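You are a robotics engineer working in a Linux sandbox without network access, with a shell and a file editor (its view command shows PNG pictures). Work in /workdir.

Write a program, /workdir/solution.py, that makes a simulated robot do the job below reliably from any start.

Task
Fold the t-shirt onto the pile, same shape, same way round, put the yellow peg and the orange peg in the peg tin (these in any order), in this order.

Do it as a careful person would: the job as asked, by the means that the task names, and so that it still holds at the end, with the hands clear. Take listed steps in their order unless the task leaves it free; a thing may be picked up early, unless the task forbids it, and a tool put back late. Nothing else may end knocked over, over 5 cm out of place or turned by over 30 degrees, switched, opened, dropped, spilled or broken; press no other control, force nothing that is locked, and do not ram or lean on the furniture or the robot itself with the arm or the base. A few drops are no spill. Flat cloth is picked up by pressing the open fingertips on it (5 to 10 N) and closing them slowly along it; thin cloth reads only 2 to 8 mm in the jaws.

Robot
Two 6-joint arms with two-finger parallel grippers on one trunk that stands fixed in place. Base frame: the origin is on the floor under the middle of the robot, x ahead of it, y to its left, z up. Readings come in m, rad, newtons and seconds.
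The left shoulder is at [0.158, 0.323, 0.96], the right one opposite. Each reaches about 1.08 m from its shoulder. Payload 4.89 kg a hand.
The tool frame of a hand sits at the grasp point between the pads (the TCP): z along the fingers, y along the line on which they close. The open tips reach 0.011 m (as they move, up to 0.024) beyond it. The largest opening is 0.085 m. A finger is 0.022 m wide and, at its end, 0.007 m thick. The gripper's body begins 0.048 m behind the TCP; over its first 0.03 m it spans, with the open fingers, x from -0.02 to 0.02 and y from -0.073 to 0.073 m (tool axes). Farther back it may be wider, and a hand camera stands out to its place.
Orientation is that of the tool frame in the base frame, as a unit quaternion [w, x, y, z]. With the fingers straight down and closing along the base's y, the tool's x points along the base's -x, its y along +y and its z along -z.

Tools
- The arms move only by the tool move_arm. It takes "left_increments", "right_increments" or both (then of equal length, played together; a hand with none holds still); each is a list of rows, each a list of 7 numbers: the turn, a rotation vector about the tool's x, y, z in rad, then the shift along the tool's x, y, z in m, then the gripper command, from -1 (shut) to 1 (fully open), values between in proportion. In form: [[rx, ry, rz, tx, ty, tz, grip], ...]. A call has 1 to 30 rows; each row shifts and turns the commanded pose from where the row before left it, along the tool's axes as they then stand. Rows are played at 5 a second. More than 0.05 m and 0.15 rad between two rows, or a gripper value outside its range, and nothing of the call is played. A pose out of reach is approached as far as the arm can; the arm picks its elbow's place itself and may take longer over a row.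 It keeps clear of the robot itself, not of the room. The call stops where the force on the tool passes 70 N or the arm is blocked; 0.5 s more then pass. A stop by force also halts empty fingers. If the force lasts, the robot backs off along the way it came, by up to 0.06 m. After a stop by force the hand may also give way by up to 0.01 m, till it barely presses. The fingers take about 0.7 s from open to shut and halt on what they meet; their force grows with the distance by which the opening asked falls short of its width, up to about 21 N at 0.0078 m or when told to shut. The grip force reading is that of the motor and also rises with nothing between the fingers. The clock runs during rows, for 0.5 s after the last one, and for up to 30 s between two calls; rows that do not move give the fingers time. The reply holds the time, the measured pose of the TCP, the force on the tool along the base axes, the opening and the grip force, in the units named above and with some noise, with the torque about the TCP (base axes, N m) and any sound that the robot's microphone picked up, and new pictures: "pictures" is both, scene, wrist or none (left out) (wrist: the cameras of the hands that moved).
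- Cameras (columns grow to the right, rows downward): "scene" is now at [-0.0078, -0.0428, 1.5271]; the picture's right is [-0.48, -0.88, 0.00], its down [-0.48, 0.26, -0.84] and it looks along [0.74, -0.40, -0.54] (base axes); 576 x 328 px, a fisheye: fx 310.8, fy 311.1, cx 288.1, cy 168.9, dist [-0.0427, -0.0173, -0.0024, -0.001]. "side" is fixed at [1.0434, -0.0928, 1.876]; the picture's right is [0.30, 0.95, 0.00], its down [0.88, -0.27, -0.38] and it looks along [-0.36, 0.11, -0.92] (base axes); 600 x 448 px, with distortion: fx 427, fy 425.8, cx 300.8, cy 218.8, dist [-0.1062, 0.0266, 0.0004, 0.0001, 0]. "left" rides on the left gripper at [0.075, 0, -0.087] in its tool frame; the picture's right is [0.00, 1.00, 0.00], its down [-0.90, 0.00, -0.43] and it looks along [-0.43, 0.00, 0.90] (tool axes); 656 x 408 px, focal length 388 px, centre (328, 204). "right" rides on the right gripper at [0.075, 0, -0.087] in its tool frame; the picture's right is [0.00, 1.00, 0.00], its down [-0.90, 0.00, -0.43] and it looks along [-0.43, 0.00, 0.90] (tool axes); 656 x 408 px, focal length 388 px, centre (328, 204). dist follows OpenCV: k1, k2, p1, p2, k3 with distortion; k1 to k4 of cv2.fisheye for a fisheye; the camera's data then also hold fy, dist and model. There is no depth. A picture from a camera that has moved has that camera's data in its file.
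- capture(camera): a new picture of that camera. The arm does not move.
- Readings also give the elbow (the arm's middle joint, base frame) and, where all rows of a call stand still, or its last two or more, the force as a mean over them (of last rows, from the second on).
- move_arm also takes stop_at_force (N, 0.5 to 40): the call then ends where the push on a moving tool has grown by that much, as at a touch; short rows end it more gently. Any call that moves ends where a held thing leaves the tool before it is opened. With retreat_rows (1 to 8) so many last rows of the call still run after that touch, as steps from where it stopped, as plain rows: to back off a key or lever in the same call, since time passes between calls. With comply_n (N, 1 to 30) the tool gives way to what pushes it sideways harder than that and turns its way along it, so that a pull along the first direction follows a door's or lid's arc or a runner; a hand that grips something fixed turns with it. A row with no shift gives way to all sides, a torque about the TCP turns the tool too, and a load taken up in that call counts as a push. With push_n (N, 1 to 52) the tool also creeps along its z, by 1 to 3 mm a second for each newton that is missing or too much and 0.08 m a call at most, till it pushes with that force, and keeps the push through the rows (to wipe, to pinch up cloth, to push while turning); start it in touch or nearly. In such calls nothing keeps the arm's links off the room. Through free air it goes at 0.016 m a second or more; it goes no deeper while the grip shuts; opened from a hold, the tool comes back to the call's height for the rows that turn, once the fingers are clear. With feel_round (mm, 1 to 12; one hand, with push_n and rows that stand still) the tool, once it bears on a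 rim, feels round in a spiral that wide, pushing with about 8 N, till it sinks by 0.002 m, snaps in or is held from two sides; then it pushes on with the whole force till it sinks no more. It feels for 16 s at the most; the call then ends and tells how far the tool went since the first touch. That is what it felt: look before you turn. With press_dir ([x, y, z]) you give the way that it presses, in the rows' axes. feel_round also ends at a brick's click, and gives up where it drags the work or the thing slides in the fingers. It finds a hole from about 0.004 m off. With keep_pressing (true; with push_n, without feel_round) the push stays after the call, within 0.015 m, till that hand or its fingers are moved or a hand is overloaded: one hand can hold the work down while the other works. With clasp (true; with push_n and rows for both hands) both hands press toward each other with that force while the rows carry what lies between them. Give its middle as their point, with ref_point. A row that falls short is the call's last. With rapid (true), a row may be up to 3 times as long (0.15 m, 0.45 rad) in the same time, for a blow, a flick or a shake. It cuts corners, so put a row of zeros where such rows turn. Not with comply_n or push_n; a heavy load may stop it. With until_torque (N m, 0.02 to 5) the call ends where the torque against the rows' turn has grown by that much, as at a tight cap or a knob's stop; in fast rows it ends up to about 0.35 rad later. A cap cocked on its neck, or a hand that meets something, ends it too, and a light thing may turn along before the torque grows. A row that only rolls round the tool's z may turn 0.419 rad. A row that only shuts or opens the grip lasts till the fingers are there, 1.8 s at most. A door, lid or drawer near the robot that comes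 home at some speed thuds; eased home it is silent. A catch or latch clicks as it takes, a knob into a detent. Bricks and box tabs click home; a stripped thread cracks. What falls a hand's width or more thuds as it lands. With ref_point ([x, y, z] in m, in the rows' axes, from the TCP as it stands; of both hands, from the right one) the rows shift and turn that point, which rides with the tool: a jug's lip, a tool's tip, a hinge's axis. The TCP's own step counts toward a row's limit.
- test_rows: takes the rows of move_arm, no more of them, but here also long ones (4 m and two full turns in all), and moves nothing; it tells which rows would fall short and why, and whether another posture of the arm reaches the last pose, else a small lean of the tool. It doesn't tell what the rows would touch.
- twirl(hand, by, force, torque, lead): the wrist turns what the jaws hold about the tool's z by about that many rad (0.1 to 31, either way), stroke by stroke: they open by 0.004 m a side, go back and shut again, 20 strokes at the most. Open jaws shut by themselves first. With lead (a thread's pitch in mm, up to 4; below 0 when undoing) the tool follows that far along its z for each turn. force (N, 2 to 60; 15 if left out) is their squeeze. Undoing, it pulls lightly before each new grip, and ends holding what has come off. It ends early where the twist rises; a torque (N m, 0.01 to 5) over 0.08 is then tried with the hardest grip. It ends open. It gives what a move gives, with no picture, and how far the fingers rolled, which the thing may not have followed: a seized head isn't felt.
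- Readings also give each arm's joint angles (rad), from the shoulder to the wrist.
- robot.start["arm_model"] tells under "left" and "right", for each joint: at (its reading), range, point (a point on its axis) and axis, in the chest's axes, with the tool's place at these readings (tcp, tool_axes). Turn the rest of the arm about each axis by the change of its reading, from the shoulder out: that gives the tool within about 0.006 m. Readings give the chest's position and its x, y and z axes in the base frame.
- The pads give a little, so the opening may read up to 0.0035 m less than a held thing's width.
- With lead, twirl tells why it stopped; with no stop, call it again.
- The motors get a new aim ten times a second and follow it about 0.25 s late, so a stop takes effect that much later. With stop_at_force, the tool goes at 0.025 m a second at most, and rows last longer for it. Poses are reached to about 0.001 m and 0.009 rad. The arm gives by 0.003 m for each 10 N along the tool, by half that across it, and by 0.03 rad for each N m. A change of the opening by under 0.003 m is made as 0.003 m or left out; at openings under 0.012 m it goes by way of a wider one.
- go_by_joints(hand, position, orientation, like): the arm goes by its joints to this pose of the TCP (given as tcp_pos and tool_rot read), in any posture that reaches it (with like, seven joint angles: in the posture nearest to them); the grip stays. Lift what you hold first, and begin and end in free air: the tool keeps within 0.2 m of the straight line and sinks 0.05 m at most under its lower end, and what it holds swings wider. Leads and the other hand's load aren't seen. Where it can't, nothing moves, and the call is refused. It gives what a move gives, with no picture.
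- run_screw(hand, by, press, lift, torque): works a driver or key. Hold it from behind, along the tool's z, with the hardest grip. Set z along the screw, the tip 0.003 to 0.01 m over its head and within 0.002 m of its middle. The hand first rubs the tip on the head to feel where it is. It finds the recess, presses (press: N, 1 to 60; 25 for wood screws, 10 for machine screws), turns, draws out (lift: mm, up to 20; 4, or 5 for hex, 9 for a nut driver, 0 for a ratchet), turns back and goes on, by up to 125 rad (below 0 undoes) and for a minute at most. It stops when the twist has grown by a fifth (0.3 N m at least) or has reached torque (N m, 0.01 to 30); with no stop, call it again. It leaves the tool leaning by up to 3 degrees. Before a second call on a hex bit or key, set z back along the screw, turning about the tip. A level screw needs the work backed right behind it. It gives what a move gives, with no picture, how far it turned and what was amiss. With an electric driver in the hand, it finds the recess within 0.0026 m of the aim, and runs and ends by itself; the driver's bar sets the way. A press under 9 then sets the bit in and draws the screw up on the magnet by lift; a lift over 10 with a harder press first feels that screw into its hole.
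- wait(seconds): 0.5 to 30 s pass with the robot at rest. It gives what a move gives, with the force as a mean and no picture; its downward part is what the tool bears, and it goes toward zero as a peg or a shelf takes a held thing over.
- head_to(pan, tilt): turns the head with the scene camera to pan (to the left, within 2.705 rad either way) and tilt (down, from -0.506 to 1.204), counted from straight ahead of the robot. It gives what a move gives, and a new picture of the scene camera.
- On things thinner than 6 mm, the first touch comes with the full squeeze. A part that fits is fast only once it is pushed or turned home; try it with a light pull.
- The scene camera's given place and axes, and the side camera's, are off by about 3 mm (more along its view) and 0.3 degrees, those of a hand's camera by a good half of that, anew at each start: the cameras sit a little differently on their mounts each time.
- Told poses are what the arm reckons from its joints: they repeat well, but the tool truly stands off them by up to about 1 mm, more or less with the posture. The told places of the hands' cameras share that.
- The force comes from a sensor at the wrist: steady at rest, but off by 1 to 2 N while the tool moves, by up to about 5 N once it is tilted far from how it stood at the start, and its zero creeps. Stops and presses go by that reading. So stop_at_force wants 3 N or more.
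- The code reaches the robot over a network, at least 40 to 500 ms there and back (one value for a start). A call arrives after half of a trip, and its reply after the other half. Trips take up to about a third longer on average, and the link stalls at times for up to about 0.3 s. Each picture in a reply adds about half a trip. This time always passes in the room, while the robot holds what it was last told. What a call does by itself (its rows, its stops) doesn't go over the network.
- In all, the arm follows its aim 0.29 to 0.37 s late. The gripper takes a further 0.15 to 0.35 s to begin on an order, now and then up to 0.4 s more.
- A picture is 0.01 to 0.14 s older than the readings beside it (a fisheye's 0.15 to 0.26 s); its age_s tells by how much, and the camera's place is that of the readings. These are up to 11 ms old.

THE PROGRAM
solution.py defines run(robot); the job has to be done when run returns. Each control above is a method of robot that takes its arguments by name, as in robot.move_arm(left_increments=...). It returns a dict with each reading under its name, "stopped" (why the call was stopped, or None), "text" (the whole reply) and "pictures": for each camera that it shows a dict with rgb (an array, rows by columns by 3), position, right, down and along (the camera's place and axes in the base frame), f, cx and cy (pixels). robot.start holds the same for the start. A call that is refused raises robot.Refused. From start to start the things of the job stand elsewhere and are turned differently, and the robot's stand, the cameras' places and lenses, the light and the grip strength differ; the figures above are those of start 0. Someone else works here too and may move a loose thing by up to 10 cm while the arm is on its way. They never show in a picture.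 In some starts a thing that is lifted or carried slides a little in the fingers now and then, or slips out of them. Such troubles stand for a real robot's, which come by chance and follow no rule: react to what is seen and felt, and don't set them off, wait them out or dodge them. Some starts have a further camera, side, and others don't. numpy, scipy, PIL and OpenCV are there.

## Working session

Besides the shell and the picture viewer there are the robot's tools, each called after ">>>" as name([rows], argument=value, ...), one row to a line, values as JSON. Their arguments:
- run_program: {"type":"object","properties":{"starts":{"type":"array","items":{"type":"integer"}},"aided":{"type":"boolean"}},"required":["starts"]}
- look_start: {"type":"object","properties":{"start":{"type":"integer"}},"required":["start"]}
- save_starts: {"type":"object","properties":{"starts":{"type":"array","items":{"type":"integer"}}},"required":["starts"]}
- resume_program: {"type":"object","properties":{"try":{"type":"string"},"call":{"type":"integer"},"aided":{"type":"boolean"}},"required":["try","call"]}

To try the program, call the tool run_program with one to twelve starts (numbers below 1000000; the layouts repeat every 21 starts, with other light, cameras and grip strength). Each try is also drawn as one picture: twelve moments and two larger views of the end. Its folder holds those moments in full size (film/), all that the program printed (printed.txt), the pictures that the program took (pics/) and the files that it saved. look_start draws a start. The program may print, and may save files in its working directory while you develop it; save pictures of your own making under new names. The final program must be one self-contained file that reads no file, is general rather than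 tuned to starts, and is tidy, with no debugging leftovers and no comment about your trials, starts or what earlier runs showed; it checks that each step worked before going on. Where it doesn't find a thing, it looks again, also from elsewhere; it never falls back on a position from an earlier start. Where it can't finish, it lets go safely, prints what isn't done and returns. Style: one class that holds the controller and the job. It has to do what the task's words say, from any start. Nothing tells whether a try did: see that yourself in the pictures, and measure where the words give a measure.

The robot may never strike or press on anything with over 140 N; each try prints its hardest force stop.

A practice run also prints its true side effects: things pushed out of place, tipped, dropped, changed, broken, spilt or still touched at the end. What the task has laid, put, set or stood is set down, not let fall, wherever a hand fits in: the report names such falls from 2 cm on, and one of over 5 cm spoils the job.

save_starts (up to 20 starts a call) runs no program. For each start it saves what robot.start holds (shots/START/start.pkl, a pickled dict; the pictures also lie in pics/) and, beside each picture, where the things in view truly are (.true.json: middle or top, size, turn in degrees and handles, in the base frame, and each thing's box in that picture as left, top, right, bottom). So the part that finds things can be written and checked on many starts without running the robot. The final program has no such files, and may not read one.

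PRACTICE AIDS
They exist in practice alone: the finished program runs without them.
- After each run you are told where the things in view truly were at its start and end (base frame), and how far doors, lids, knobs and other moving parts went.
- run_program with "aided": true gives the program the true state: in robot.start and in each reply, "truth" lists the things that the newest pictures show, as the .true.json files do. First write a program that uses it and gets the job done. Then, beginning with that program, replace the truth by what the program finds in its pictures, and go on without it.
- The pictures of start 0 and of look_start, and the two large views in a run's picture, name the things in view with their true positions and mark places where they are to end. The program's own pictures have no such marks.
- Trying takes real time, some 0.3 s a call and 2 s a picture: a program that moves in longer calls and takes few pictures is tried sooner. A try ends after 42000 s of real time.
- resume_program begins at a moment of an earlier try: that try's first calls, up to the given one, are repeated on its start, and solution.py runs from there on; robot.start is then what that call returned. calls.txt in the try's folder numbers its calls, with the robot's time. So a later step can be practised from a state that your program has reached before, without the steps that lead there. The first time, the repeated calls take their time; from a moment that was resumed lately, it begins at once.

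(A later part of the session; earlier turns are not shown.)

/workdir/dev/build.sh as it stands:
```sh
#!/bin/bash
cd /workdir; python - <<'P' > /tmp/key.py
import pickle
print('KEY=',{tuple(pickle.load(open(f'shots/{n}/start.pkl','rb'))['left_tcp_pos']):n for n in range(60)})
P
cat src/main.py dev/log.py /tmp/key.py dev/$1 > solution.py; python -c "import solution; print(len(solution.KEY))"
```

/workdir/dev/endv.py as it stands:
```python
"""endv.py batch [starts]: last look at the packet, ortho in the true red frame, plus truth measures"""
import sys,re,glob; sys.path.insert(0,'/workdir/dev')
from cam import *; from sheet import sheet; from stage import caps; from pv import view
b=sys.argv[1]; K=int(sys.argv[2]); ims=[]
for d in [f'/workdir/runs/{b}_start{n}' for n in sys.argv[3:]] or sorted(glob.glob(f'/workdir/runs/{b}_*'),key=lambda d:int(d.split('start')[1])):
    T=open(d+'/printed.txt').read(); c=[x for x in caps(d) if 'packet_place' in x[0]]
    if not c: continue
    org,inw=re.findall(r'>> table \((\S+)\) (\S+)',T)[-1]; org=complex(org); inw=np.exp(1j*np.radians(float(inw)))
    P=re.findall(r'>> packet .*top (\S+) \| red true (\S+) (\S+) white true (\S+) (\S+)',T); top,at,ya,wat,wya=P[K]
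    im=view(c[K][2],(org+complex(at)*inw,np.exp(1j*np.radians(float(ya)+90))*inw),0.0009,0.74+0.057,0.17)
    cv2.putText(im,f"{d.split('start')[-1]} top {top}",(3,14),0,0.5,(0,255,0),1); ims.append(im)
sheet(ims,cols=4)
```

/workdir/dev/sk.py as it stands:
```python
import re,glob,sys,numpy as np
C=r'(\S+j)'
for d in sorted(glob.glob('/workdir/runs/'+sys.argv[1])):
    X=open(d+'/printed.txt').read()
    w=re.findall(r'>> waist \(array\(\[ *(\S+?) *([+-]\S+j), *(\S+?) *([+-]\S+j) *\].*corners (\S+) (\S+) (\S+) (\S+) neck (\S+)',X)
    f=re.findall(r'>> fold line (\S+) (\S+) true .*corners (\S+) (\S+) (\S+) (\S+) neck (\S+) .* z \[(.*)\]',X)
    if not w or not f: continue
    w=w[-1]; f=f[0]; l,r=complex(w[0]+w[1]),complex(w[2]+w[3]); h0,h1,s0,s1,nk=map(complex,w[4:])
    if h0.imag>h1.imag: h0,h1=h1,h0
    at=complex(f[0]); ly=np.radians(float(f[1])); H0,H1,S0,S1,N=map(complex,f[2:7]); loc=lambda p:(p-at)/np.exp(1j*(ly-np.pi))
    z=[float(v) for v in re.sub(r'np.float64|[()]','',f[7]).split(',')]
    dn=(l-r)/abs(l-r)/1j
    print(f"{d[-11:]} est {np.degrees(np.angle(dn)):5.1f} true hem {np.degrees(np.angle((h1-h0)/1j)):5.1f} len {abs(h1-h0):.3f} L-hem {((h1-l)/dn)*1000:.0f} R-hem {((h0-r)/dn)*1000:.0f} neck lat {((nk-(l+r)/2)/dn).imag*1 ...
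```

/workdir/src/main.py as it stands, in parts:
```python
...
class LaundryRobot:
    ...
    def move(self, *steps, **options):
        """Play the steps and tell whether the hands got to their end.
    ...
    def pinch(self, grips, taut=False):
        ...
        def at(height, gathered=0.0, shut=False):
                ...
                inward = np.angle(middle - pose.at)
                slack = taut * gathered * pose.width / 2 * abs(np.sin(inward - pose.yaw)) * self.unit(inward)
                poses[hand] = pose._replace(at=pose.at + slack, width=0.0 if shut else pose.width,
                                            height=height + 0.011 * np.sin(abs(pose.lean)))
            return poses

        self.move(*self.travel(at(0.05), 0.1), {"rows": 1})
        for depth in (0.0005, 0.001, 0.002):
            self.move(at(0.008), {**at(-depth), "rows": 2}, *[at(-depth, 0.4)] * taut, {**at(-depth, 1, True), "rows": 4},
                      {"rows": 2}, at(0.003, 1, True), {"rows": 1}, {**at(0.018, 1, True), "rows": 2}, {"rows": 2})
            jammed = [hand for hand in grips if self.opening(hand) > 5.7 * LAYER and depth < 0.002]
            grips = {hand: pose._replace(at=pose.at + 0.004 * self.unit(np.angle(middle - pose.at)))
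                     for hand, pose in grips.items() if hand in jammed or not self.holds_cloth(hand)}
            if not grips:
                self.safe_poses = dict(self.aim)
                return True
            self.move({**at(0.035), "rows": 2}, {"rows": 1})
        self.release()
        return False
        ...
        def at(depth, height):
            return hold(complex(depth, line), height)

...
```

>>> run_program(starts=[40,44,45,50,52,53,54,58,30,34,21,27], aided=true)

```text
start 40: the program ran to its end; ended at 271 s after 130 calls; force stops 0; side effects: none; picture: runs/018_start40/film.png
truly, at the start (base frame, m): sky blue t-shirt middle [0.804, -0.301, 0.766], its own corners (two of the hem, then the upper outer ends) [[0.822, -0.308, 0.741], [0.791, -0.249, 0.741], [0.77, -0.212, 0.745], [0.867, -0.377, 0.741]], the middle of its top edge [0.809, -0.186, 0.741], 24% lying open; yellow peg middle [0.972, 0.296, 0.748], turned -161.0 degrees; peg tin top [0.676, 0.199, 0.744], turned -81.0 degrees; orange peg middle [0.776, 0.07, 0.748], turned 46.0 degrees
truly, at the end (base frame, m): sky blue t-shirt middle [0.804, -0.592, 0.796], its own corners (two of the hem, then the upper outer ends) [[0.89, -0.528, 0.79], [0.894, -0.591, 0.783], [0.81, -0.55, 0.791], [0.849, -0.579, 0.783]], the middle of its top edge [0.896, -0.536, 0.789], 27% lying open; yellow peg middle [0.648, 0.206, 0.752], turned 91.0 degrees; peg tin top [0.672, 0.196, 0.744], turned -81.0 degrees; orange peg middle [0.685, 0.18, 0.752], turned -81.0 degrees; peg tin middle [0.672, 0.196, 0.76], turned -81.0 degrees

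start 44: the program ran to its end; ended at 272 s after 129 calls; force stops 0; side effects: none; picture: runs/018_start44/film.png
truly, at the start (base frame, m): sky blue t-shirt middle [0.785, -0.31, 0.766], its own corners (two of the hem, then the upper outer ends) [[0.804, -0.309, 0.741], [0.75, -0.27, 0.741], [0.716, -0.245, 0.745], [0.875, -0.352, 0.741]], the middle of its top edge [0.739, -0.205, 0.741], 24% lying open; yellow peg middle [0.791, 0.285, 0.748], turned -144.0 degrees; peg tin top [0.769, 0.086, 0.744], turned -2.0 degrees; orange peg middle [0.901, 0.107, 0.748], turned -37.0 degrees; folded red t-shirt middle [0.836, -0.564, 0.771], turned -91.0 degrees; folded white t-shirt middle [0.834, -0.574, 0.75], turned -93.0 degrees
truly, at the end (base frame, m): sky blue t-shirt middle [0.815, -0.564, 0.794], its own corners (two of the hem, then the upper outer ends) [[0.915, -0.531, 0.783], [0.901, -0.62, 0.783], [0.835, -0.527, 0.791], [0.862, -0.58, 0.782]], the middle of its top edge [0.939, -0.576, 0.795], 29% lying open; yellow peg middle [0.751, 0.069, 0.752], turned 171.0 degrees; peg tin top [0.769, 0.088, 0.744], turned -1.0 degrees; orange peg middle [0.787, 0.1, 0.752], turned -1.0 degrees

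start 45: the program ran to its end; ended at 287 s after 133 calls; force stops 0; side effects: none; picture: runs/018_start45/film.png
truly, at the start (base frame, m): sky blue t-shirt middle [0.895, -0.098, 0.766], its own corners (two of the hem, then the upper outer ends) [[0.913, -0.103, 0.741], [0.874, -0.048, 0.741], [0.849, -0.014, 0.745], [0.967, -0.165, 0.741]], the middle of its top edge [0.884, 0.017, 0.741], 24% lying open; yellow peg middle [0.865, 0.452, 0.748], turned 115.0 degrees; peg tin top [0.791, 0.293, 0.744], turned -105.0 degrees; orange peg middle [0.902, 0.266, 0.748], turned -40.0 degrees; peg tin middle [0.791, 0.293, 0.76], turned -105.0 degrees
truly, at the end (base frame, m): sky blue t-shirt middle [0.917, -0.413, 0.794], its own corners (two of the hem, then the upper outer ends) [[1.041, -0.388, 0.783], [0.987, -0.445, 0.783], [0.945, -0.378, 0.791], [0.957, -0.427, 0.783]], the middle of its top edge [1.032, -0.429, 0.785], 28% lying open; yellow peg middle [0.772, 0.316, 0.752], turned -110.0 degrees; peg tin top [0.785, 0.294, 0.744], turned -105.0 degrees; orange peg middle [0.792, 0.272, 0.752], turned 76.0 degrees

start 50: the program ran to its end; ended at 299 s after 148 calls; force stops 0; side effects: none; picture: runs/018_start50/film.png
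truly, at the start (base frame, m): sky blue t-shirt middle [0.823, -0.233, 0.766], its own corners (two of the hem, then the upper outer ends) [[0.838, -0.245, 0.741], [0.825, -0.179, 0.741], [0.817, -0.138, 0.745], [0.861, -0.324, 0.741]], the middle of its top edge [0.861, -0.124, 0.741], 24% lying open; yellow peg middle [1.036, 0.203, 0.748], turned -70.0 degrees; peg tin top [0.734, 0.174, 0.744], turned -71.0 degrees; orange peg middle [0.881, 0.199, 0.748], turned -99.0 degrees; peg tin middle [0.734, 0.174, 0.76], turned -71.0 degrees
truly, at the end (base frame, m): sky blue t-shirt middle [0.815, -0.563, 0.795], its own corners (two of the hem, then the upper outer ends) [[0.922, -0.555, 0.783], [0.892, -0.601, 0.783], [0.851, -0.537, 0.791], [0.842, -0.592, 0.783]], the middle of its top edge [0.929, -0.572, 0.785], 27% lying open; yellow peg middle [0.71, 0.187, 0.752], turned -74.0 degrees; peg tin top [0.731, 0.175, 0.744], turned -71.0 degrees; orange peg middle [0.751, 0.161, 0.752], turned -71.0 degrees

start 52: the program ran to its end; ended at 272 s after 120 calls; force stops 0; side effects: none; picture: runs/018_start52/film.png
truly, at the start (base frame, m): sky blue t-shirt middle [0.789, -0.157, 0.766], its own corners (two of the hem, then the upper outer ends) [[0.807, -0.162, 0.741], [0.768, -0.107, 0.741], [0.743, -0.073, 0.745], [0.861, -0.224, 0.741]], the middle of its top edge [0.778, -0.042, 0.741], 24% lying open; yellow peg middle [0.849, 0.513, 0.748], turned 48.0 degrees; peg tin top [0.76, 0.382, 0.744], turned -78.0 degrees; orange peg middle [0.893, 0.292, 0.748], turned 161.0 degrees; peg tin middle [0.76, 0.382, 0.76], turned -78.0 degrees
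truly, at the end (base frame, m): sky blue t-shirt middle [0.809, -0.45, 0.795], its own corners (two of the hem, then the upper outer ends) [[0.901, -0.36, 0.786], [0.89, -0.443, 0.783], [0.815, -0.41, 0.791], [0.867, -0.451, 0.782]], the middle of its top edge [0.915, -0.414, 0.785], 29% lying open; yellow peg middle [0.741, 0.399, 0.752], turned -83.0 degrees; peg tin top [0.76, 0.382, 0.744], turned -78.0 degrees; orange peg middle [0.777, 0.368, 0.752], turned 104.0 degrees; peg tin middle [0.76, 0.382, 0.76], turned -78.0 degrees

start 53: the program ran to its end; ended at 294 s after 143 calls; force stops 0; side effects: none; picture: runs/018_start53/film.png
truly, at the start (base frame, m): sky blue t-shirt middle [0.853, -0.146, 0.766], its own corners (two of the hem, then the upper outer ends) [[0.869, -0.156, 0.741], [0.847, -0.093, 0.741], [0.832, -0.054, 0.745], [0.904, -0.231, 0.741]], the middle of its top edge [0.875, -0.033, 0.741], 24% lying open; yellow peg middle [0.951, 0.327, 0.748], turned 18.0 degrees; peg tin top [0.788, 0.264, 0.744], turned -104.0 degrees; orange peg middle [0.96, 0.134, 0.748], turned 63.0 degrees; peg tin middle [0.788, 0.264, 0.76], turned -104.0 degrees
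truly, at the end (base frame, m): sky blue t-shirt middle [0.826, -0.467, 0.794], its own corners (two of the hem, then the upper outer ends) [[0.945, -0.426, 0.786], [0.913, -0.495, 0.783], [0.862, -0.431, 0.793], [0.853, -0.489, 0.783]], the middle of its top edge [0.936, -0.459, 0.787], 27% lying open; yellow peg middle [0.771, 0.287, 0.752], turned 68.0 degrees; peg tin top [0.785, 0.265, 0.744], turned -104.0 degrees; orange peg middle [0.793, 0.245, 0.752], turned 77.0 degrees

start 54: the program ran to its end; ended at 292 s after 126 calls; force stops 0; side effects: none; picture: runs/018_start54/film.png
truly, at the start (base frame, m): sky blue t-shirt middle [0.783, -0.139, 0.766], its own corners (two of the hem, then the upper outer ends) [[0.801, -0.146, 0.741], [0.768, -0.088, 0.741], [0.746, -0.052, 0.745], [0.848, -0.214, 0.741]], the middle of its top edge [0.784, -0.024, 0.741], 24% lying open; yellow peg middle [0.731, 0.366, 0.748], turned -41.0 degrees; peg tin top [0.687, 0.21, 0.744], turned -71.0 degrees; orange peg middle [0.869, 0.238, 0.748], turned -43.0 degrees; peg tin middle [0.687, 0.21, 0.76], turned -71.0 degrees
truly, at the end (base frame, m): sky blue t-shirt middle [0.806, -0.405, 0.795], its own corners (two of the hem, then the upper outer ends) [[0.917, -0.4, 0.783], [0.868, -0.465, 0.783], [0.831, -0.381, 0.79], [0.851, -0.447, 0.783]], the middle of its top edge [0.917, -0.449, 0.791], 29% lying open; yellow peg middle [0.663, 0.22, 0.752], turned -75.0 degrees; peg tin top [0.687, 0.209, 0.744], turned -70.0 degrees; orange peg middle [0.704, 0.196, 0.752], turned -70.0 degrees; peg tin middle [0.687, 0.209, 0.76], turned -70.0 degrees

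start 58: the program ran to its end; ended at 346 s after 141 calls; force stops 0; side effects: none; picture: runs/018_start58/film.png
truly, at the start (base frame, m): sky blue t-shirt middle [0.844, -0.356, 0.766], its own corners (two of the hem, then the upper outer ends) [[0.862, -0.362, 0.741], [0.826, -0.306, 0.741], [0.802, -0.271, 0.745], [0.913, -0.427, 0.741]], the middle of its top edge [0.839, -0.241, 0.741], 24% lying open; yellow peg middle [0.901, 0.2, 0.748], turned 66.0 degrees; peg tin top [0.74, 0.153, 0.744], turned -103.0 degrees; orange peg middle [0.935, -0.03, 0.748], turned -109.0 degrees; peg tin middle [0.74, 0.153, 0.76], turned -103.0 degrees
truly, at the end (base frame, m): sky blue t-shirt middle [0.818, -0.608, 0.795], its own corners (two of the hem, then the upper outer ends) [[0.904, -0.531, 0.785], [0.904, -0.615, 0.787], [0.842, -0.574, 0.796], [0.862, -0.612, 0.782]], the middle of its top edge [0.925, -0.562, 0.783], 29% lying open; yellow peg middle [0.729, 0.173, 0.752], turned -106.0 degrees; peg tin top [0.741, 0.151, 0.744], turned -103.0 degrees; orange peg middle [0.751, 0.131, 0.752], turned -102.0 degrees

start 30: the program ran to its end; ended at 293 s after 132 calls; force stops 0; side effects: none; picture: runs/018_start30/film.png
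truly, at the start (base frame, m): sky blue t-shirt middle [0.554, -0.524, 0.766], its own corners (two of the hem, then the upper outer ends) [[0.566, -0.539, 0.741], [0.568, -0.473, 0.741], [0.568, -0.43, 0.745], [0.571, -0.622, 0.741]], the middle of its top edge [0.615, -0.427, 0.741], 24% lying open; yellow peg middle [1.036, -0.305, 0.748], turned -161.0 degrees; peg tin top [0.706, -0.243, 0.744], turned -132.0 degrees; orange peg middle [0.709, -0.406, 0.748], turned 11.0 degrees; folded red t-shirt middle [0.323, -0.804, 0.771], turned -160.0 degrees; folded white t-shirt middle [0.317, -0.801, 0.75], turned -162.0 degrees
truly, at the end (base frame, m): sky blue t-shirt middle [0.329, -0.789, 0.797], its own corners (two of the hem, then the upper outer ends) [[0.408, -0.881, 0.783], [0.336, -0.883, 0.783], [0.351, -0.784, 0.801], [0.328, -0.847, 0.782]], the middle of its top edge [0.368, -0.889, 0.788], 26% lying open; yellow peg middle [0.706, -0.219, 0.752], turned -137.0 degrees; peg tin top [0.704, -0.245, 0.744], turned -132.0 degrees; orange peg middle [0.702, -0.267, 0.752], turned 47.0 degrees; folded red t-shirt middle [0.325, -0.794, 0.771], turned -160.0 degrees; folded white t-shirt middle [0.324, -0.793, 0.75], turned -162.0 degrees

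start 34: the program ran to its end; ended at 328 s after 158 calls; force stops 0; side effects: none; picture: runs/018_start34/film.png
truly, at the start (base frame, m): sky blue t-shirt middle [0.953, -0.149, 0.766], its own corners (two of the hem, then the upper outer ends) [[0.97, -0.156, 0.741], [0.938, -0.098, 0.741], [0.916, -0.062, 0.745], [1.017, -0.224, 0.741]], the middle of its top edge [0.955, -0.034, 0.741], 24% lying open; yellow peg middle [0.931, 0.486, 0.748], turned -154.0 degrees; peg tin top [0.912, 0.183, 0.744], turned -112.0 degrees; orange peg middle [0.876, 0.344, 0.748], turned -80.0 degrees; peg tin middle [0.912, 0.183, 0.76], turned -112.0 degrees
truly, at the end (base frame, m): sky blue t-shirt middle [0.927, -0.462, 0.794], its own corners (two of the hem, then the upper outer ends) [[1.046, -0.426, 0.786], [1.012, -0.517, 0.783], [0.91, -0.432, 0.793], [1.006, -0.477, 0.783]], the middle of its top edge [1.037, -0.479, 0.787], 27% lying open; yellow peg middle [0.902, 0.208, 0.752], turned -116.0 degrees; peg tin top [0.912, 0.184, 0.744], turned -112.0 degrees; orange peg middle [0.916, 0.163, 0.752], turned 69.0 degrees

start 21: the program ran to its end; ended at 316 s after 150 calls; force stops 0; side effects: none; picture: runs/018_start21/film.png
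truly, at the start (base frame, m): sky blue t-shirt middle [0.887, -0.328, 0.766], its own corners (two of the hem, then the upper outer ends) [[0.903, -0.338, 0.741], [0.883, -0.274, 0.741], [0.87, -0.234, 0.745], [0.934, -0.414, 0.741]], the middle of its top edge [0.914, -0.216, 0.741], 24% lying open; yellow peg middle [1.012, 0.033, 0.748], turned 162.0 degrees; peg tin top [0.823, 0.038, 0.744], turned -107.0 degrees; orange peg middle [0.934, 0.26, 0.748], turned 30.0 degrees; peg tin middle [0.823, 0.038, 0.76], turned -107.0 degrees
truly, at the end (base frame, m): sky blue t-shirt middle [0.91, -0.586, 0.793], its own corners (two of the hem, then the upper outer ends) [[1.006, -0.524, 0.783], [1.005, -0.604, 0.783], [0.934, -0.546, 0.791], [0.948, -0.598, 0.782]], the middle of its top edge [1.022, -0.567, 0.786], 29% lying open; yellow peg middle [0.824, 0.051, 0.752], turned 64.0 degrees; peg tin top [0.834, 0.028, 0.744], turned -106.0 degrees; orange peg middle [0.845, 0.008, 0.752], turned -105.0 degrees

start 27: the program ran to its end; ended at 323 s after 146 calls; force stops 0; side effects: none; picture: runs/018_start27/film.png
truly, at the start (base frame, m): sky blue t-shirt middle [0.893, -0.232, 0.766], its own corners (two of the hem, then the upper outer ends) [[0.908, -0.243, 0.741], [0.888, -0.179, 0.741], [0.874, -0.139, 0.745], [0.941, -0.318, 0.741]], the middle of its top edge [0.917, -0.12, 0.741], 24% lying open; yellow peg middle [0.871, 0.316, 0.748], turned -164.0 degrees; peg tin top [0.92, 0.065, 0.744], turned 58.0 degrees; orange peg middle [0.918, 0.223, 0.748], turned -165.0 degrees
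truly, at the end (base frame, m): sky blue t-shirt middle [0.939, -0.53, 0.794], its own corners (two of the hem, then the upper outer ends) [[1.05, -0.544, 0.783], [0.993, -0.598, 0.783], [0.977, -0.507, 0.791], [0.98, -0.572, 0.782]], the middle of its top edge [1.039, -0.592, 0.783], 29% lying open; yellow peg middle [0.919, 0.09, 0.752], turned -122.0 degrees; peg tin top [0.922, 0.065, 0.744], turned 59.0 degrees; orange peg middle [0.927, 0.041, 0.752], turned -120.0 degrees
```

```bash
cd /workdir; ls runs | grep 018; python dev/met.py '018_*'; python dev/sk.py '018_*'; grep -h -E "Not done|>> neat|RELEASE|STOPPED|FELL SHORT|Traceback" runs/018_*/printed.txt | grep -v "stops so far" | sort | uniq -c | head -40; python dev/endv.py 018 0
```

```text
018_start21
018_start27
018_start30
018_start34
018_start40
018_start44
018_start45
018_start50
018_start52
018_start53
018_start54
018_start58
             xmin  xmax  ymin  ymax    nW    fW    nM    fM    nC    fC    wN    cN    wF    cF    px    py  fill fillP
018_start21  -118   115  -101    99   -89    97   -99    99  -101    98  -118   104  -113    99   -42     4    90    89 104-11j
018_start27  -116   120  -103    99   -95    89  -101    97  -102    98  -115   115  -113   106   -39     1    90    90 110-12j
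018_start30  -106   112   -95   107   -85    81   -95    97   -92   105  -105   100  -105   110   -40    24    87    87 106+7j
018_start34  -120   123   -92   108   -84    90   -88   104   -91   107  -119    98   -94   117   -43    14    84    83 116-18j
018_start40  -119   112   -96   100   -92    82   -94    89   -95    98  -118    96  -114   112   -44    17    87    86 98+7j
018_start44  -119   121   -97   105   -90   103   -94   105   -97   103  -118    98  -108   107   -43     1    91    88 118-14j
018_start45  -118   115   -98    94   -95    77   -97    86   -95    93  -118   101  -111   111   -43     3    88    88 107+2j
018_start50  -119   109  -103    91   -87    84   -99    88  -102    89  -119    98  -117   105   -46     6    90    90 103+0j
018_start52  -121   123   -99   102   -93    83   -99    97   -97   102  -118   101  -110   111   -43     0    85    84 106-3j
018_start53  -127   108  -100    94   -95    85   -99    90   -99    93  -127    92  -125    99   -56     6    90    90 96-2j
018_start54  -128   115   -97   105   -87    96   -96   103   -97   104  -128    97  -117   102   -45    10    88    87 109-10j
018_start58  -121   114   -98   107   -92    85   -98    99   -96   107  -119   102  -121   101   -48     8    88    87 107+10j
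mean         -119   116   -98   101   -90    87   -96    96   -97   100  -119   100  -112   107   -44     8    88    87
sd              5     5     3     6     4     7     3     6     4     6     5     5     8     6     4     7     2     2
018_start21 est  -2.0 true hem  -0.2 len 0.266 L-hem 202+5j R-hem 210+0j neck lat   18 | halved lies -0.7 neck    7 hem mid    5 hem z -20 -3
018_start27 est  -0.2 true hem   0.0 len 0.263 L-hem 201+9j R-hem 202+3j neck lat    8 | halved lies  0.0 neck    8 hem mid   -0 hem z -6 -2
018_start30 est  17.8 true hem  17.0 len 0.232 L-hem 196-14j R-hem 193+13j neck lat  -31 | halved lies -0.9 neck    9 hem mid    3 hem z -5 -1
018_start40 est  -0.5 true hem  -1.2 len 0.245 L-hem 202-4j R-hem 199+5j neck lat    4 | halved lies  0.0 neck   -2 hem mid   -8 hem z -3 -4
018_start44 est   0.2 true hem   0.8 len 0.204 L-hem 203-2j R-hem 205+29j neck lat   13 | halved lies -0.8 neck    9 hem mid   -6 hem z -1 -5
018_start45 est   1.1 true hem  -1.4 len 0.250 L-hem 198+21j R-hem 188+24j neck lat   -9 | halved lies  0.7 neck   -1 hem mid    6 hem z -16 6
018_start50 est   0.2 true hem  -1.9 len 0.244 L-hem 205+13j R-hem 196+25j neck lat    1 | halved lies -0.9 neck   -0 hem mid    8 hem z -16 6
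018_start52 est  -3.1 true hem  -1.3 len 0.256 L-hem 199+18j R-hem 207+18j neck lat    6 | halved lies  0.0 neck    3 hem mid   10 hem z -18 5
018_start53 est  -0.7 true hem  -6.7 len 0.240 L-hem 201+15j R-hem 176+34j neck lat   -6 | halved lies -1.0 neck   -8 hem mid    9 hem z -29 5
018_start54 est  -1.5 true hem  -1.3 len 0.224 L-hem 201+7j R-hem 202+15j neck lat  -10 | halved lies  1.4 neck    9 hem mid   26 hem z -4 -2
      1 [102 223.6|3746] >> neat True
      1 [110 249.9|3685] >> neat True
      1 [81 199.9|3805] >> neat True
      1 [82 181.8|3138] >> neat True
      1 [82 205.5|3456] >> neat True
      1 [89 199.9|3347] >> neat True
      1 [89 205.9|3386] >> neat True
      1 [89 238.7|4105] >> neat True
      1 [92 221.2|3572] >> neat True
      1 [93 211.7|3453] >> neat True
      1 [95 211.5|3793] >> neat True
      1 [95 212.5|3815] >> neat True
```

View /workdir/v/s.png

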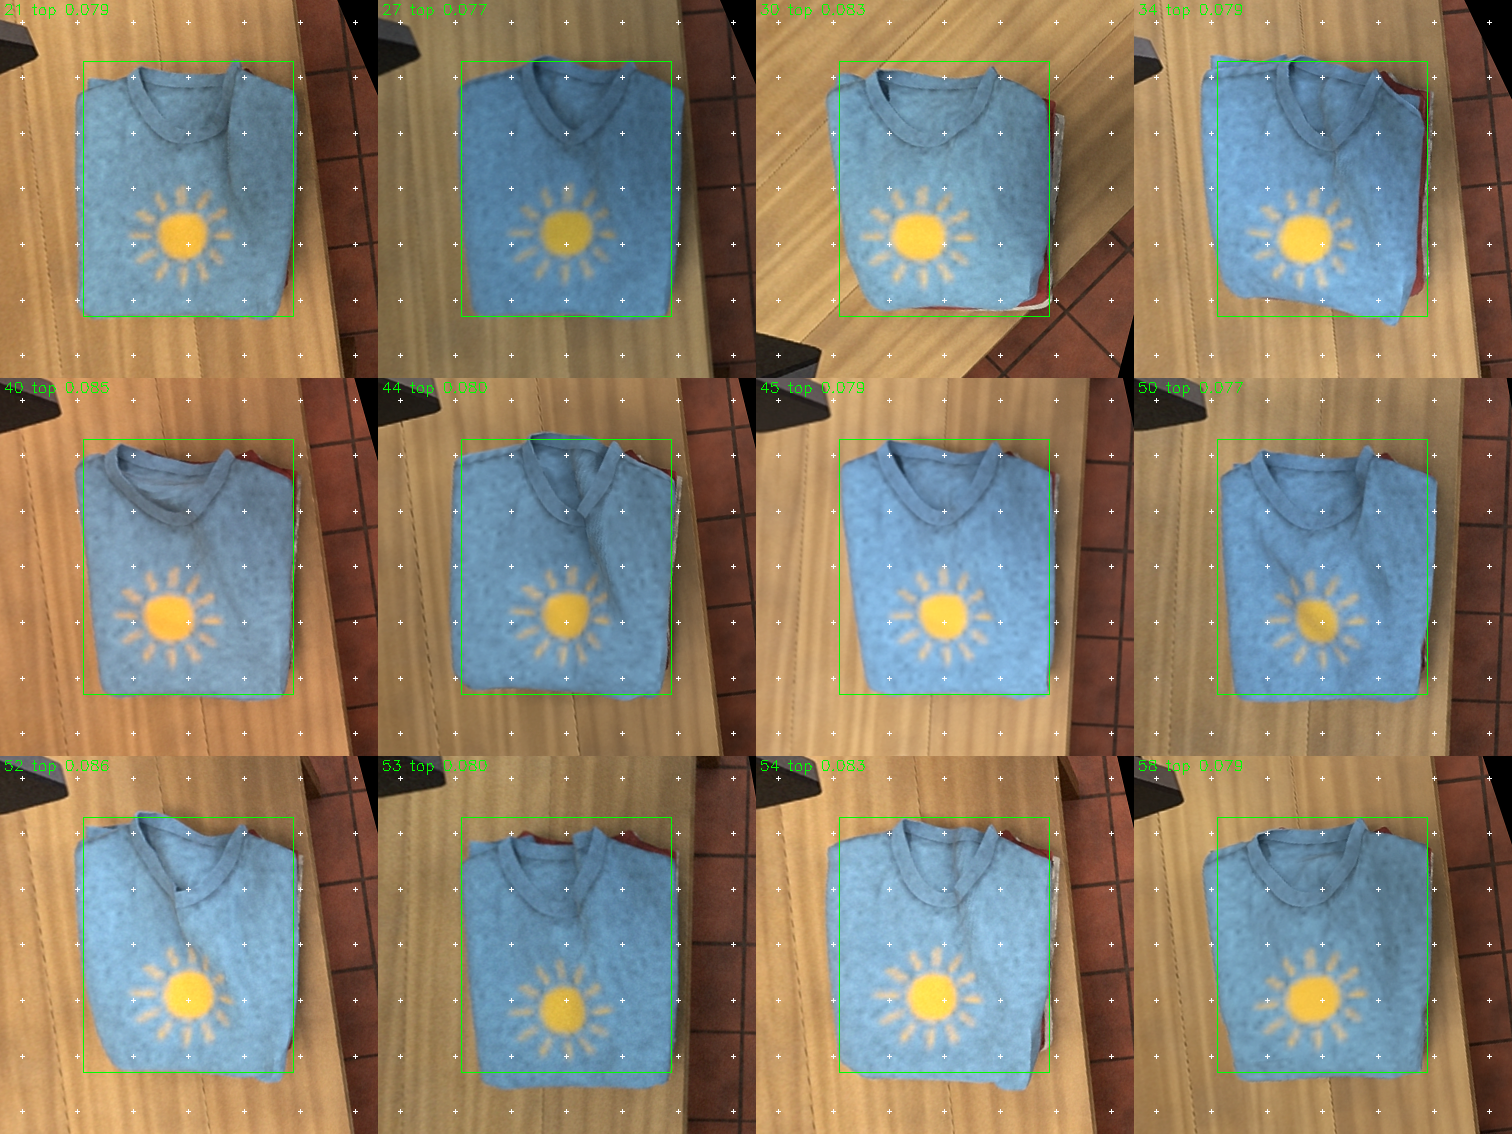

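View /workdir/runs/018_start30/film.png

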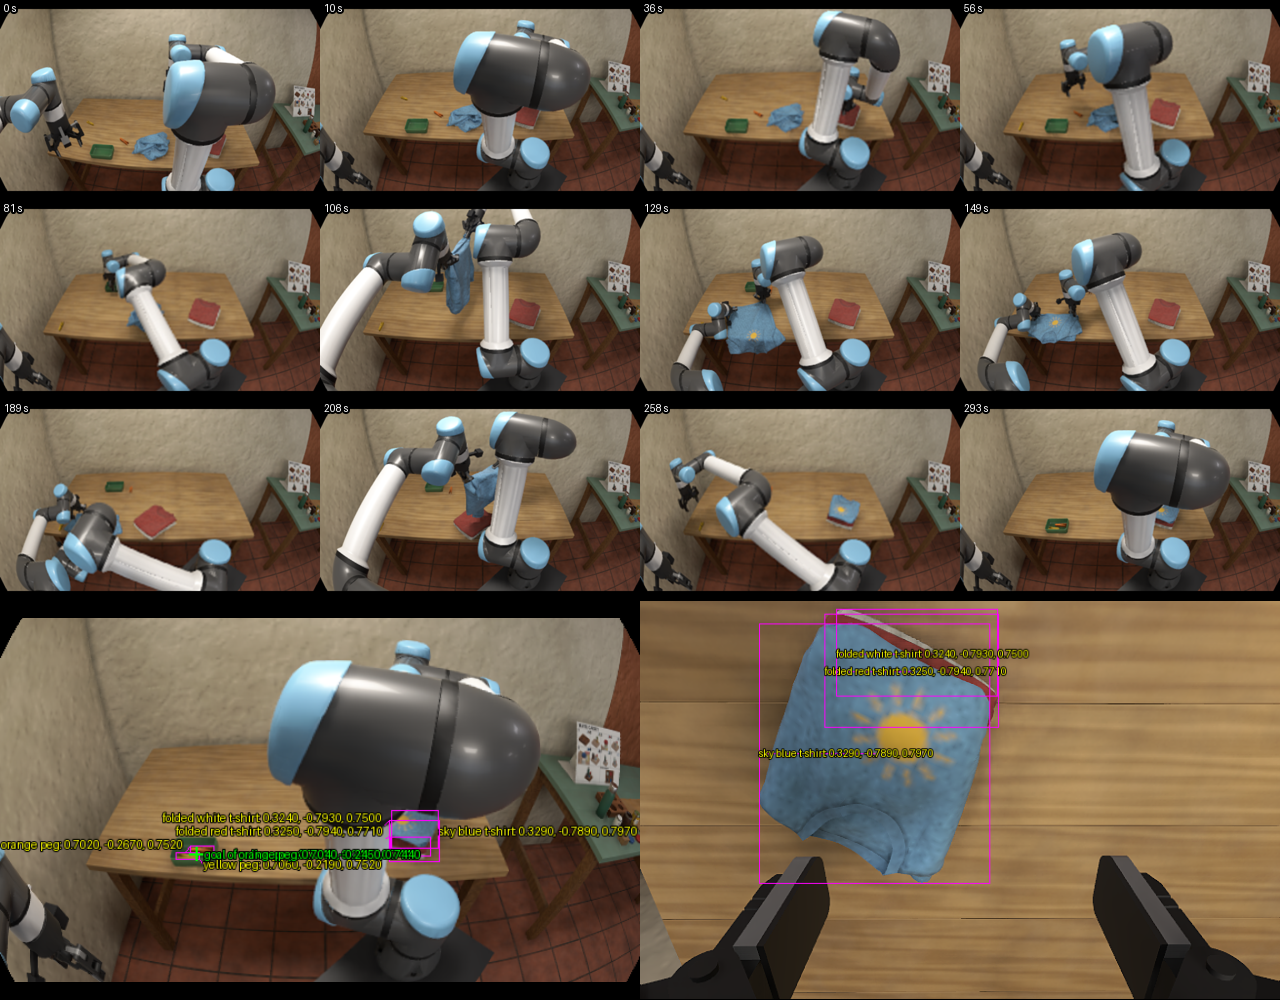

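```bash
cd /workdir; awk 'length>120{print FILENAME": "FNR": "length}' src/main.py; python -m pyflakes src/main.py 2>&1 | head; python - <<'P'
import re,ast
s=open('src/main.py').read(); t=ast.parse(s)
names=[n.name for n in ast.walk(t) if isinstance(n,ast.FunctionDef)]+[x.id for n in t.body if isinstance(n,ast.Assign) for x in ast.walk(n.targets[0]) if isinstance(x,ast.Name)]
for n in sorted(set(names)):
    c=len(re.findall(r'\b'+n+r'\b',s))
    if c<2: print('unused',n)
for a in sorted(set(re.findall(r'self\.(\w+)',s))):
    if len(re.findall(r'self\.'+a+r'\b',s))<2 and a not in names: print('once',a)
P
cat dev/endu.py; cat dev/cam.py | head -40; cat dev/pv.py | head -30; ls runs/018_start40 runs/018_start40/pics | head -30; head -12 runs/018_start40/calls.txt | cut -c1-200
```

```text
src/main.py: 766: 122
python3.13: No module named pyflakes
unused __init__
unused run
"""endu.py batch K [starts]: K-th look at the packet, ortho in the program's own estimate of the pile's frame"""
import sys,re,glob; sys.path.insert(0,'/workdir/dev')
from cam import *; from sheet import sheet; from stage import caps; from pv import view
b=sys.argv[1]; K=int(sys.argv[2]); ims=[]
for d in [f'/workdir/runs/{b}_start{n}' for n in sys.argv[3:]] or sorted(glob.glob(f'/workdir/runs/{b}_*'),key=lambda d:int(d.split('start')[1])):
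    T=open(d+'/printed.txt').read(); c=[x for x in caps(d) if 'packet_place' in x[0]]
    if not c: continue
    at,ya,org,inw=re.findall(r'>> final pile (\S+) (\S+) (\S+) (\S+)',T)[-1]; at,org,inw,ya=complex(at),complex(org),complex(inw),float(ya)
    if K: at,ya=re.findall(r'>> see pile (\S+) (\S+)',T)[-1]; at=complex(at); ya=np.radians(float(ya))
    im=view(c[K][2],(org+at*inw,np.exp(1j*ya)*inw),0.0009,0.74+0.057,0.17)
    cv2.putText(im,f"{d.split('start')[-1]}",(3,14),0,0.5,(0,255,0),1); ims.append(im)
sheet(ims,cols=4)
import numpy as np, cv2, json
def load(path):
    c=json.load(open(path[:-4]+'.json')); c['rgb']=cv2.imread(path)[:,:,::-1].copy(); return c
def project(c,P):
    A=np.array([c['right'],c['down'],c['along']],float); q=(np.asarray(P,float)-np.array(c['position']))@A.T
    z=np.maximum(q[...,2],1e-6); x=q[...,0]/z; y=q[...,1]/z
    m=c.get('model')
    if m=='fisheye':
        k=c['dist']; r=np.hypot(x,y)+1e-12; t=np.minimum(np.arctan(r),1.3); s=t*(1+k[0]*t**2+k[1]*t**4+k[2]*t**6+k[3]*t**8)/r; x=x*s;y=y*s
    elif m=='radial':
        k=c['dist']; r2=x*x+y*y; s=1+k[0]*r2+k[1]*r2*r2; x,y=x*s+2*k[2]*x*y+k[3]*(r2+2*x*x),y*s+k[2]*(r2+2*y*y)+2*k[3]*x*y
    return np.stack([c['f']*x+c['cx'],c.get('fy',c['f'])*y+c['cy']],-1)
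def ray(c,uv):
    uv=np.asarray(uv,float).reshape(-1,1,2); K=np.array([[c['f'],0,c['cx']],[0,c.get('fy',c['f']),c['cy']],[0,0,1]])
    m=c.get('model')
    if m=='fisheye': n=cv2.fisheye.undistortPoints(uv,K,np.array(c['dist'],float))
    elif m=='radial': n=cv2.undistortPoints(uv,K,np.array(c['dist'],float))
    else: n=cv2.undistortPoints(uv,K,None)
    n=n.reshape(-1,2); d=np.c_[n,np.ones(len(n))]@np.array([c['right'],c['down'],c['along']],float)
    return d/np.linalg.norm(d,axis=1,keepdims=True)
def onplane(c,uv,z):
    d=ray(c,uv); p=np.array(c['position']); return p+d*((z-p[2])/d[:,2])[:,None]
def ortho(c,x0,x1,y0,y1,res,z=0.74):
    xs=np.arange(x1,x0,-res); ys=np.arange(y1,y0,-res)
    P=np.stack([*np.meshgrid(xs,ys,indexing='ij'),np.full((len(xs),len(ys)),z)],-1)
    uv=project(c,P).astype(np.float32)
    return cv2.remap(np.ascontiguousarray(c['rgb'][:,:,::-1]),uv[...,0],uv[...,1],cv2.INTER_LINEAR)
"""pv.py batch pattern indices cols res z [starts]: ortho views in the pile's frame (collar up) of matching captures"""
import sys,re,glob; sys.path.insert(0,'/workdir/dev')
from cam import *; from sheet import sheet; from stage import caps
import json
def frames(d):
    """for each capture line: pile place in base frame as last seen"""
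    L=open(d+'/printed.txt').read().split('\n'); out={}; pile=None
    for l in L:
        m=re.search(r'>> table \((\S+)\) (\S+)',l)
        if m: org,inw=complex(m[1]),np.exp(1j*np.radians(float(m[2])))
        m=re.search(r'>> (?:see )?pile (\S+j) (\S+)',l)
        if m: pile=(org+complex(m[1])*inw,np.exp(1j*np.radians(float(m[2])))*inw)
        if ' capture ' in l or 'move_arm' in l: out[l]=pile
    return out
def view(path,pile,res,z,half=0.19):
    c=load(path); t=np.arange(half,-half,-res); g=pile[0]+(t[:,None]+1j*t[None,:])*pile[1]
    P=np.dstack([g.real,g.imag,np.full(g.shape,z)]); uv=project(c,P.reshape(-1,3)).reshape(*g.shape,2).astype(np.float32)
    im=cv2.remap(cv2.imread(path),uv[...,0],uv[...,1],cv2.INTER_CUBIC); im=cv2.convertScaleAbs(im,alpha=1.25)
    px=lambda a,b:(int((half-b)/res),int((half-a)/res))
    for a in np.arange(-0.15,0.151,0.05):
        for b in np.arange(-0.15,0.151,0.05): cv2.drawMarker(im,px(a,b),(255,255,255),0,4)
    cv2.rectangle(im,px(0.1145,0.0945),px(-0.1145,-0.0945),(0,255,0),1); return im
if __name__=='__main__':
    b,pat,ks,cols,res,z=sys.argv[1:7]; ims=[]
    ds=[f'/workdir/runs/{b}_start{n}' for n in sys.argv[7:]] or sorted(glob.glob(f'/workdir/runs/{b}_*'))
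    for d in ds:
        F=frames(d); c=[x for x in caps(d) if re.search(pat,x[0])]
        for k in map(int,ks.split(',')):
            if -len(c)<=k<len(c):
                im=view(c[k][2],F[c[k][0].split(' CAM')[0]],float(res),0.74+float(z)); cv2.putText(im,d.split('start')[-1]+':'+c[k][2].split('/')[-1][:3],(3,14),0,0.5,(0,255,0),1); ims.append(im)
runs/018_start40:
calls.txt
film
film.png
pics
printed.txt
solution.py

runs/018_start40/pics:
000_left.json
000_left.png
000_right.json
000_right.png
000_scene.json
000_scene.png
000_side.json
000_side.png
002_scene.json
002_scene.png
003_scene.json
003_scene.png
012_right.json
012_right.png
017_left.json
017_left.png
019_left.json
019_left.png
028_left.json
028_left.png
030_left.json
1 1.5 s move_arm
2 2.8 s head_to
3 4.0 s head_to
4 6.7 s move_arm
5 9.0 s move_arm
6 13.1 s move_arm
7 15.4 s move_arm
8 17.2 s move_arm
9 19.5 s move_arm
10 19.6 s capture
11 21.7 s move_arm
12 24.1 s move_arm
```

```bash
cd /workdir; for d in runs/018_*; do echo $d $(grep -c '>> push' $d/printed.txt) pushes, pegs $(grep -c '>> moved' $d/printed.txt) $(grep '>> moved' $d/printed.txt | grep -c False) miss, clamp $(grep '>> clamp' $d/printed.txt | awk '{print $NF}' | tr '\n' ' ') pinch-calls $(grep -c 'move_arm pinch' $d/printed.txt) straight $(grep -c '>> straight' $d/printed.txt) spread $(grep -c '>> spread' $d/printed.txt); done; grep -h '   !' runs/018_*/printed.txt | grep -v "stops so far" | sed -E 's/[0-9.-]+/N/g' | cut -c1-160 | sort | uniq -c | sort -rn | head -20
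```

```text
runs/018_start21 7 pushes, pegs 4 0 miss, clamp 0.0036 pinch-calls 8 straight 1 spread 1
runs/018_start27 6 pushes, pegs 4 0 miss, clamp 0.0036 pinch-calls 8 straight 1 spread 1
runs/018_start30 4 pushes, pegs 4 0 miss, clamp 0.004 pinch-calls 8 straight 1 spread 1
runs/018_start34 10 pushes, pegs 5 0 miss, clamp 0.0051 pinch-calls 8 straight 1 spread 1
runs/018_start40 7 pushes, pegs 3 0 miss, clamp 0.0044 pinch-calls 8 straight 1 spread 1
runs/018_start44 5 pushes, pegs 4 0 miss, clamp 0.0043 pinch-calls 8 straight 1 spread 1
runs/018_start45 6 pushes, pegs 4 0 miss, clamp 0.0042 pinch-calls 8 straight 1 spread 1
runs/018_start50 6 pushes, pegs 4 0 miss, clamp 0.0035 pinch-calls 8 straight 1 spread 1
runs/018_start52 8 pushes, pegs 2 0 miss, clamp 0.0036 pinch-calls 8 straight 1 spread 1
runs/018_start53 7 pushes, pegs 3 0 miss, clamp 0.0036 pinch-calls 8 straight 1 spread 1
runs/018_start54 6 pushes, pegs 3 0 miss, clamp 0.004 pinch-calls 8 straight 1 spread 1
runs/018_start58 8 pushes, pegs 4 0 miss, clamp 0.0041 pinch-calls 8 straight 1 spread 1
     43    ! stopped in row N (right hand): the force on the tool changed by as much as was asked; the commanded pose now lies on the row's line, as far along as the to
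     18    ! stopped in row N (left hand): the force on the tool changed by as much as was asked; the commanded pose now lies on the row's line, as far along as the too
```

```bash
cd /workdir; python - <<'P'
s=open('src/main.py').read()
old='''            self.move(at(0.008), {**at(-depth), "rows": 2}, *[at(-depth, 0.4)] * taut, {**at(-depth, 1, True), "rows": 4},
                      {"rows": 2}, at(0.003, 1, True), {"rows": 1}, {**at(0.018, 1, True), "rows": 2}, {"rows": 2})
'''
new='''            press = [at(0.008), {**at(-depth), "rows": 2}] + [at(-depth, 0.4)] * taut
            close = [{**at(-depth, 1, True), "rows": 4}, {"rows": 2}]
            lift = [at(0.003, 1, True), {"rows": 1}, {**at(0.018, 1, True), "rows": 2}, {"rows": 2}]
            self.move(*press, *close, *lift)
'''
assert old in s
open('src/main.py','w').write(s.replace(old,new))
P
cp src/main.py src/main_019.py; bash dev/build.sh r5.py; timeout 400 python dev/w5.py "n=3" 2>&1 | tail -5; cp src/main.py solution.py; python -c "import solution; print('ok')"; python -c "print([n%21 for n in [105,2101,42002,630003,114,1063,777005,217,3161,84015,357017,924019]])"
```

```text
60
[103 184.1|10] move_arm carry<slide_tin<return_tin 6  l: 0.131+0.282j z0.090 F[0 0 0] o0.04
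[104 186.2|10] move_arm look_at<look_at<inspect 7 R l: 0.065+0.298j z0.200 F[0 0 0] o0.085 r: -0.240-0.420j z0.300 F[0 0 0] o0.085
[105 186.2|10] capture look_at<look_at<inspect left 
[105 186.2|10] >> tin 0.090+0.293j 75 size 0.143+0.096j 
[106 187.5|11] move_arm rest<do_job<<module> 3 R l: -0.240+0.420j z0.300 F[0 0 0] o0.085 r: -0.240-0.420j z0.300 F[0 0 0] o0.085
ok
[0, 1, 2, 3, 9, 13, 5, 7, 11, 15, 17, 19]
```

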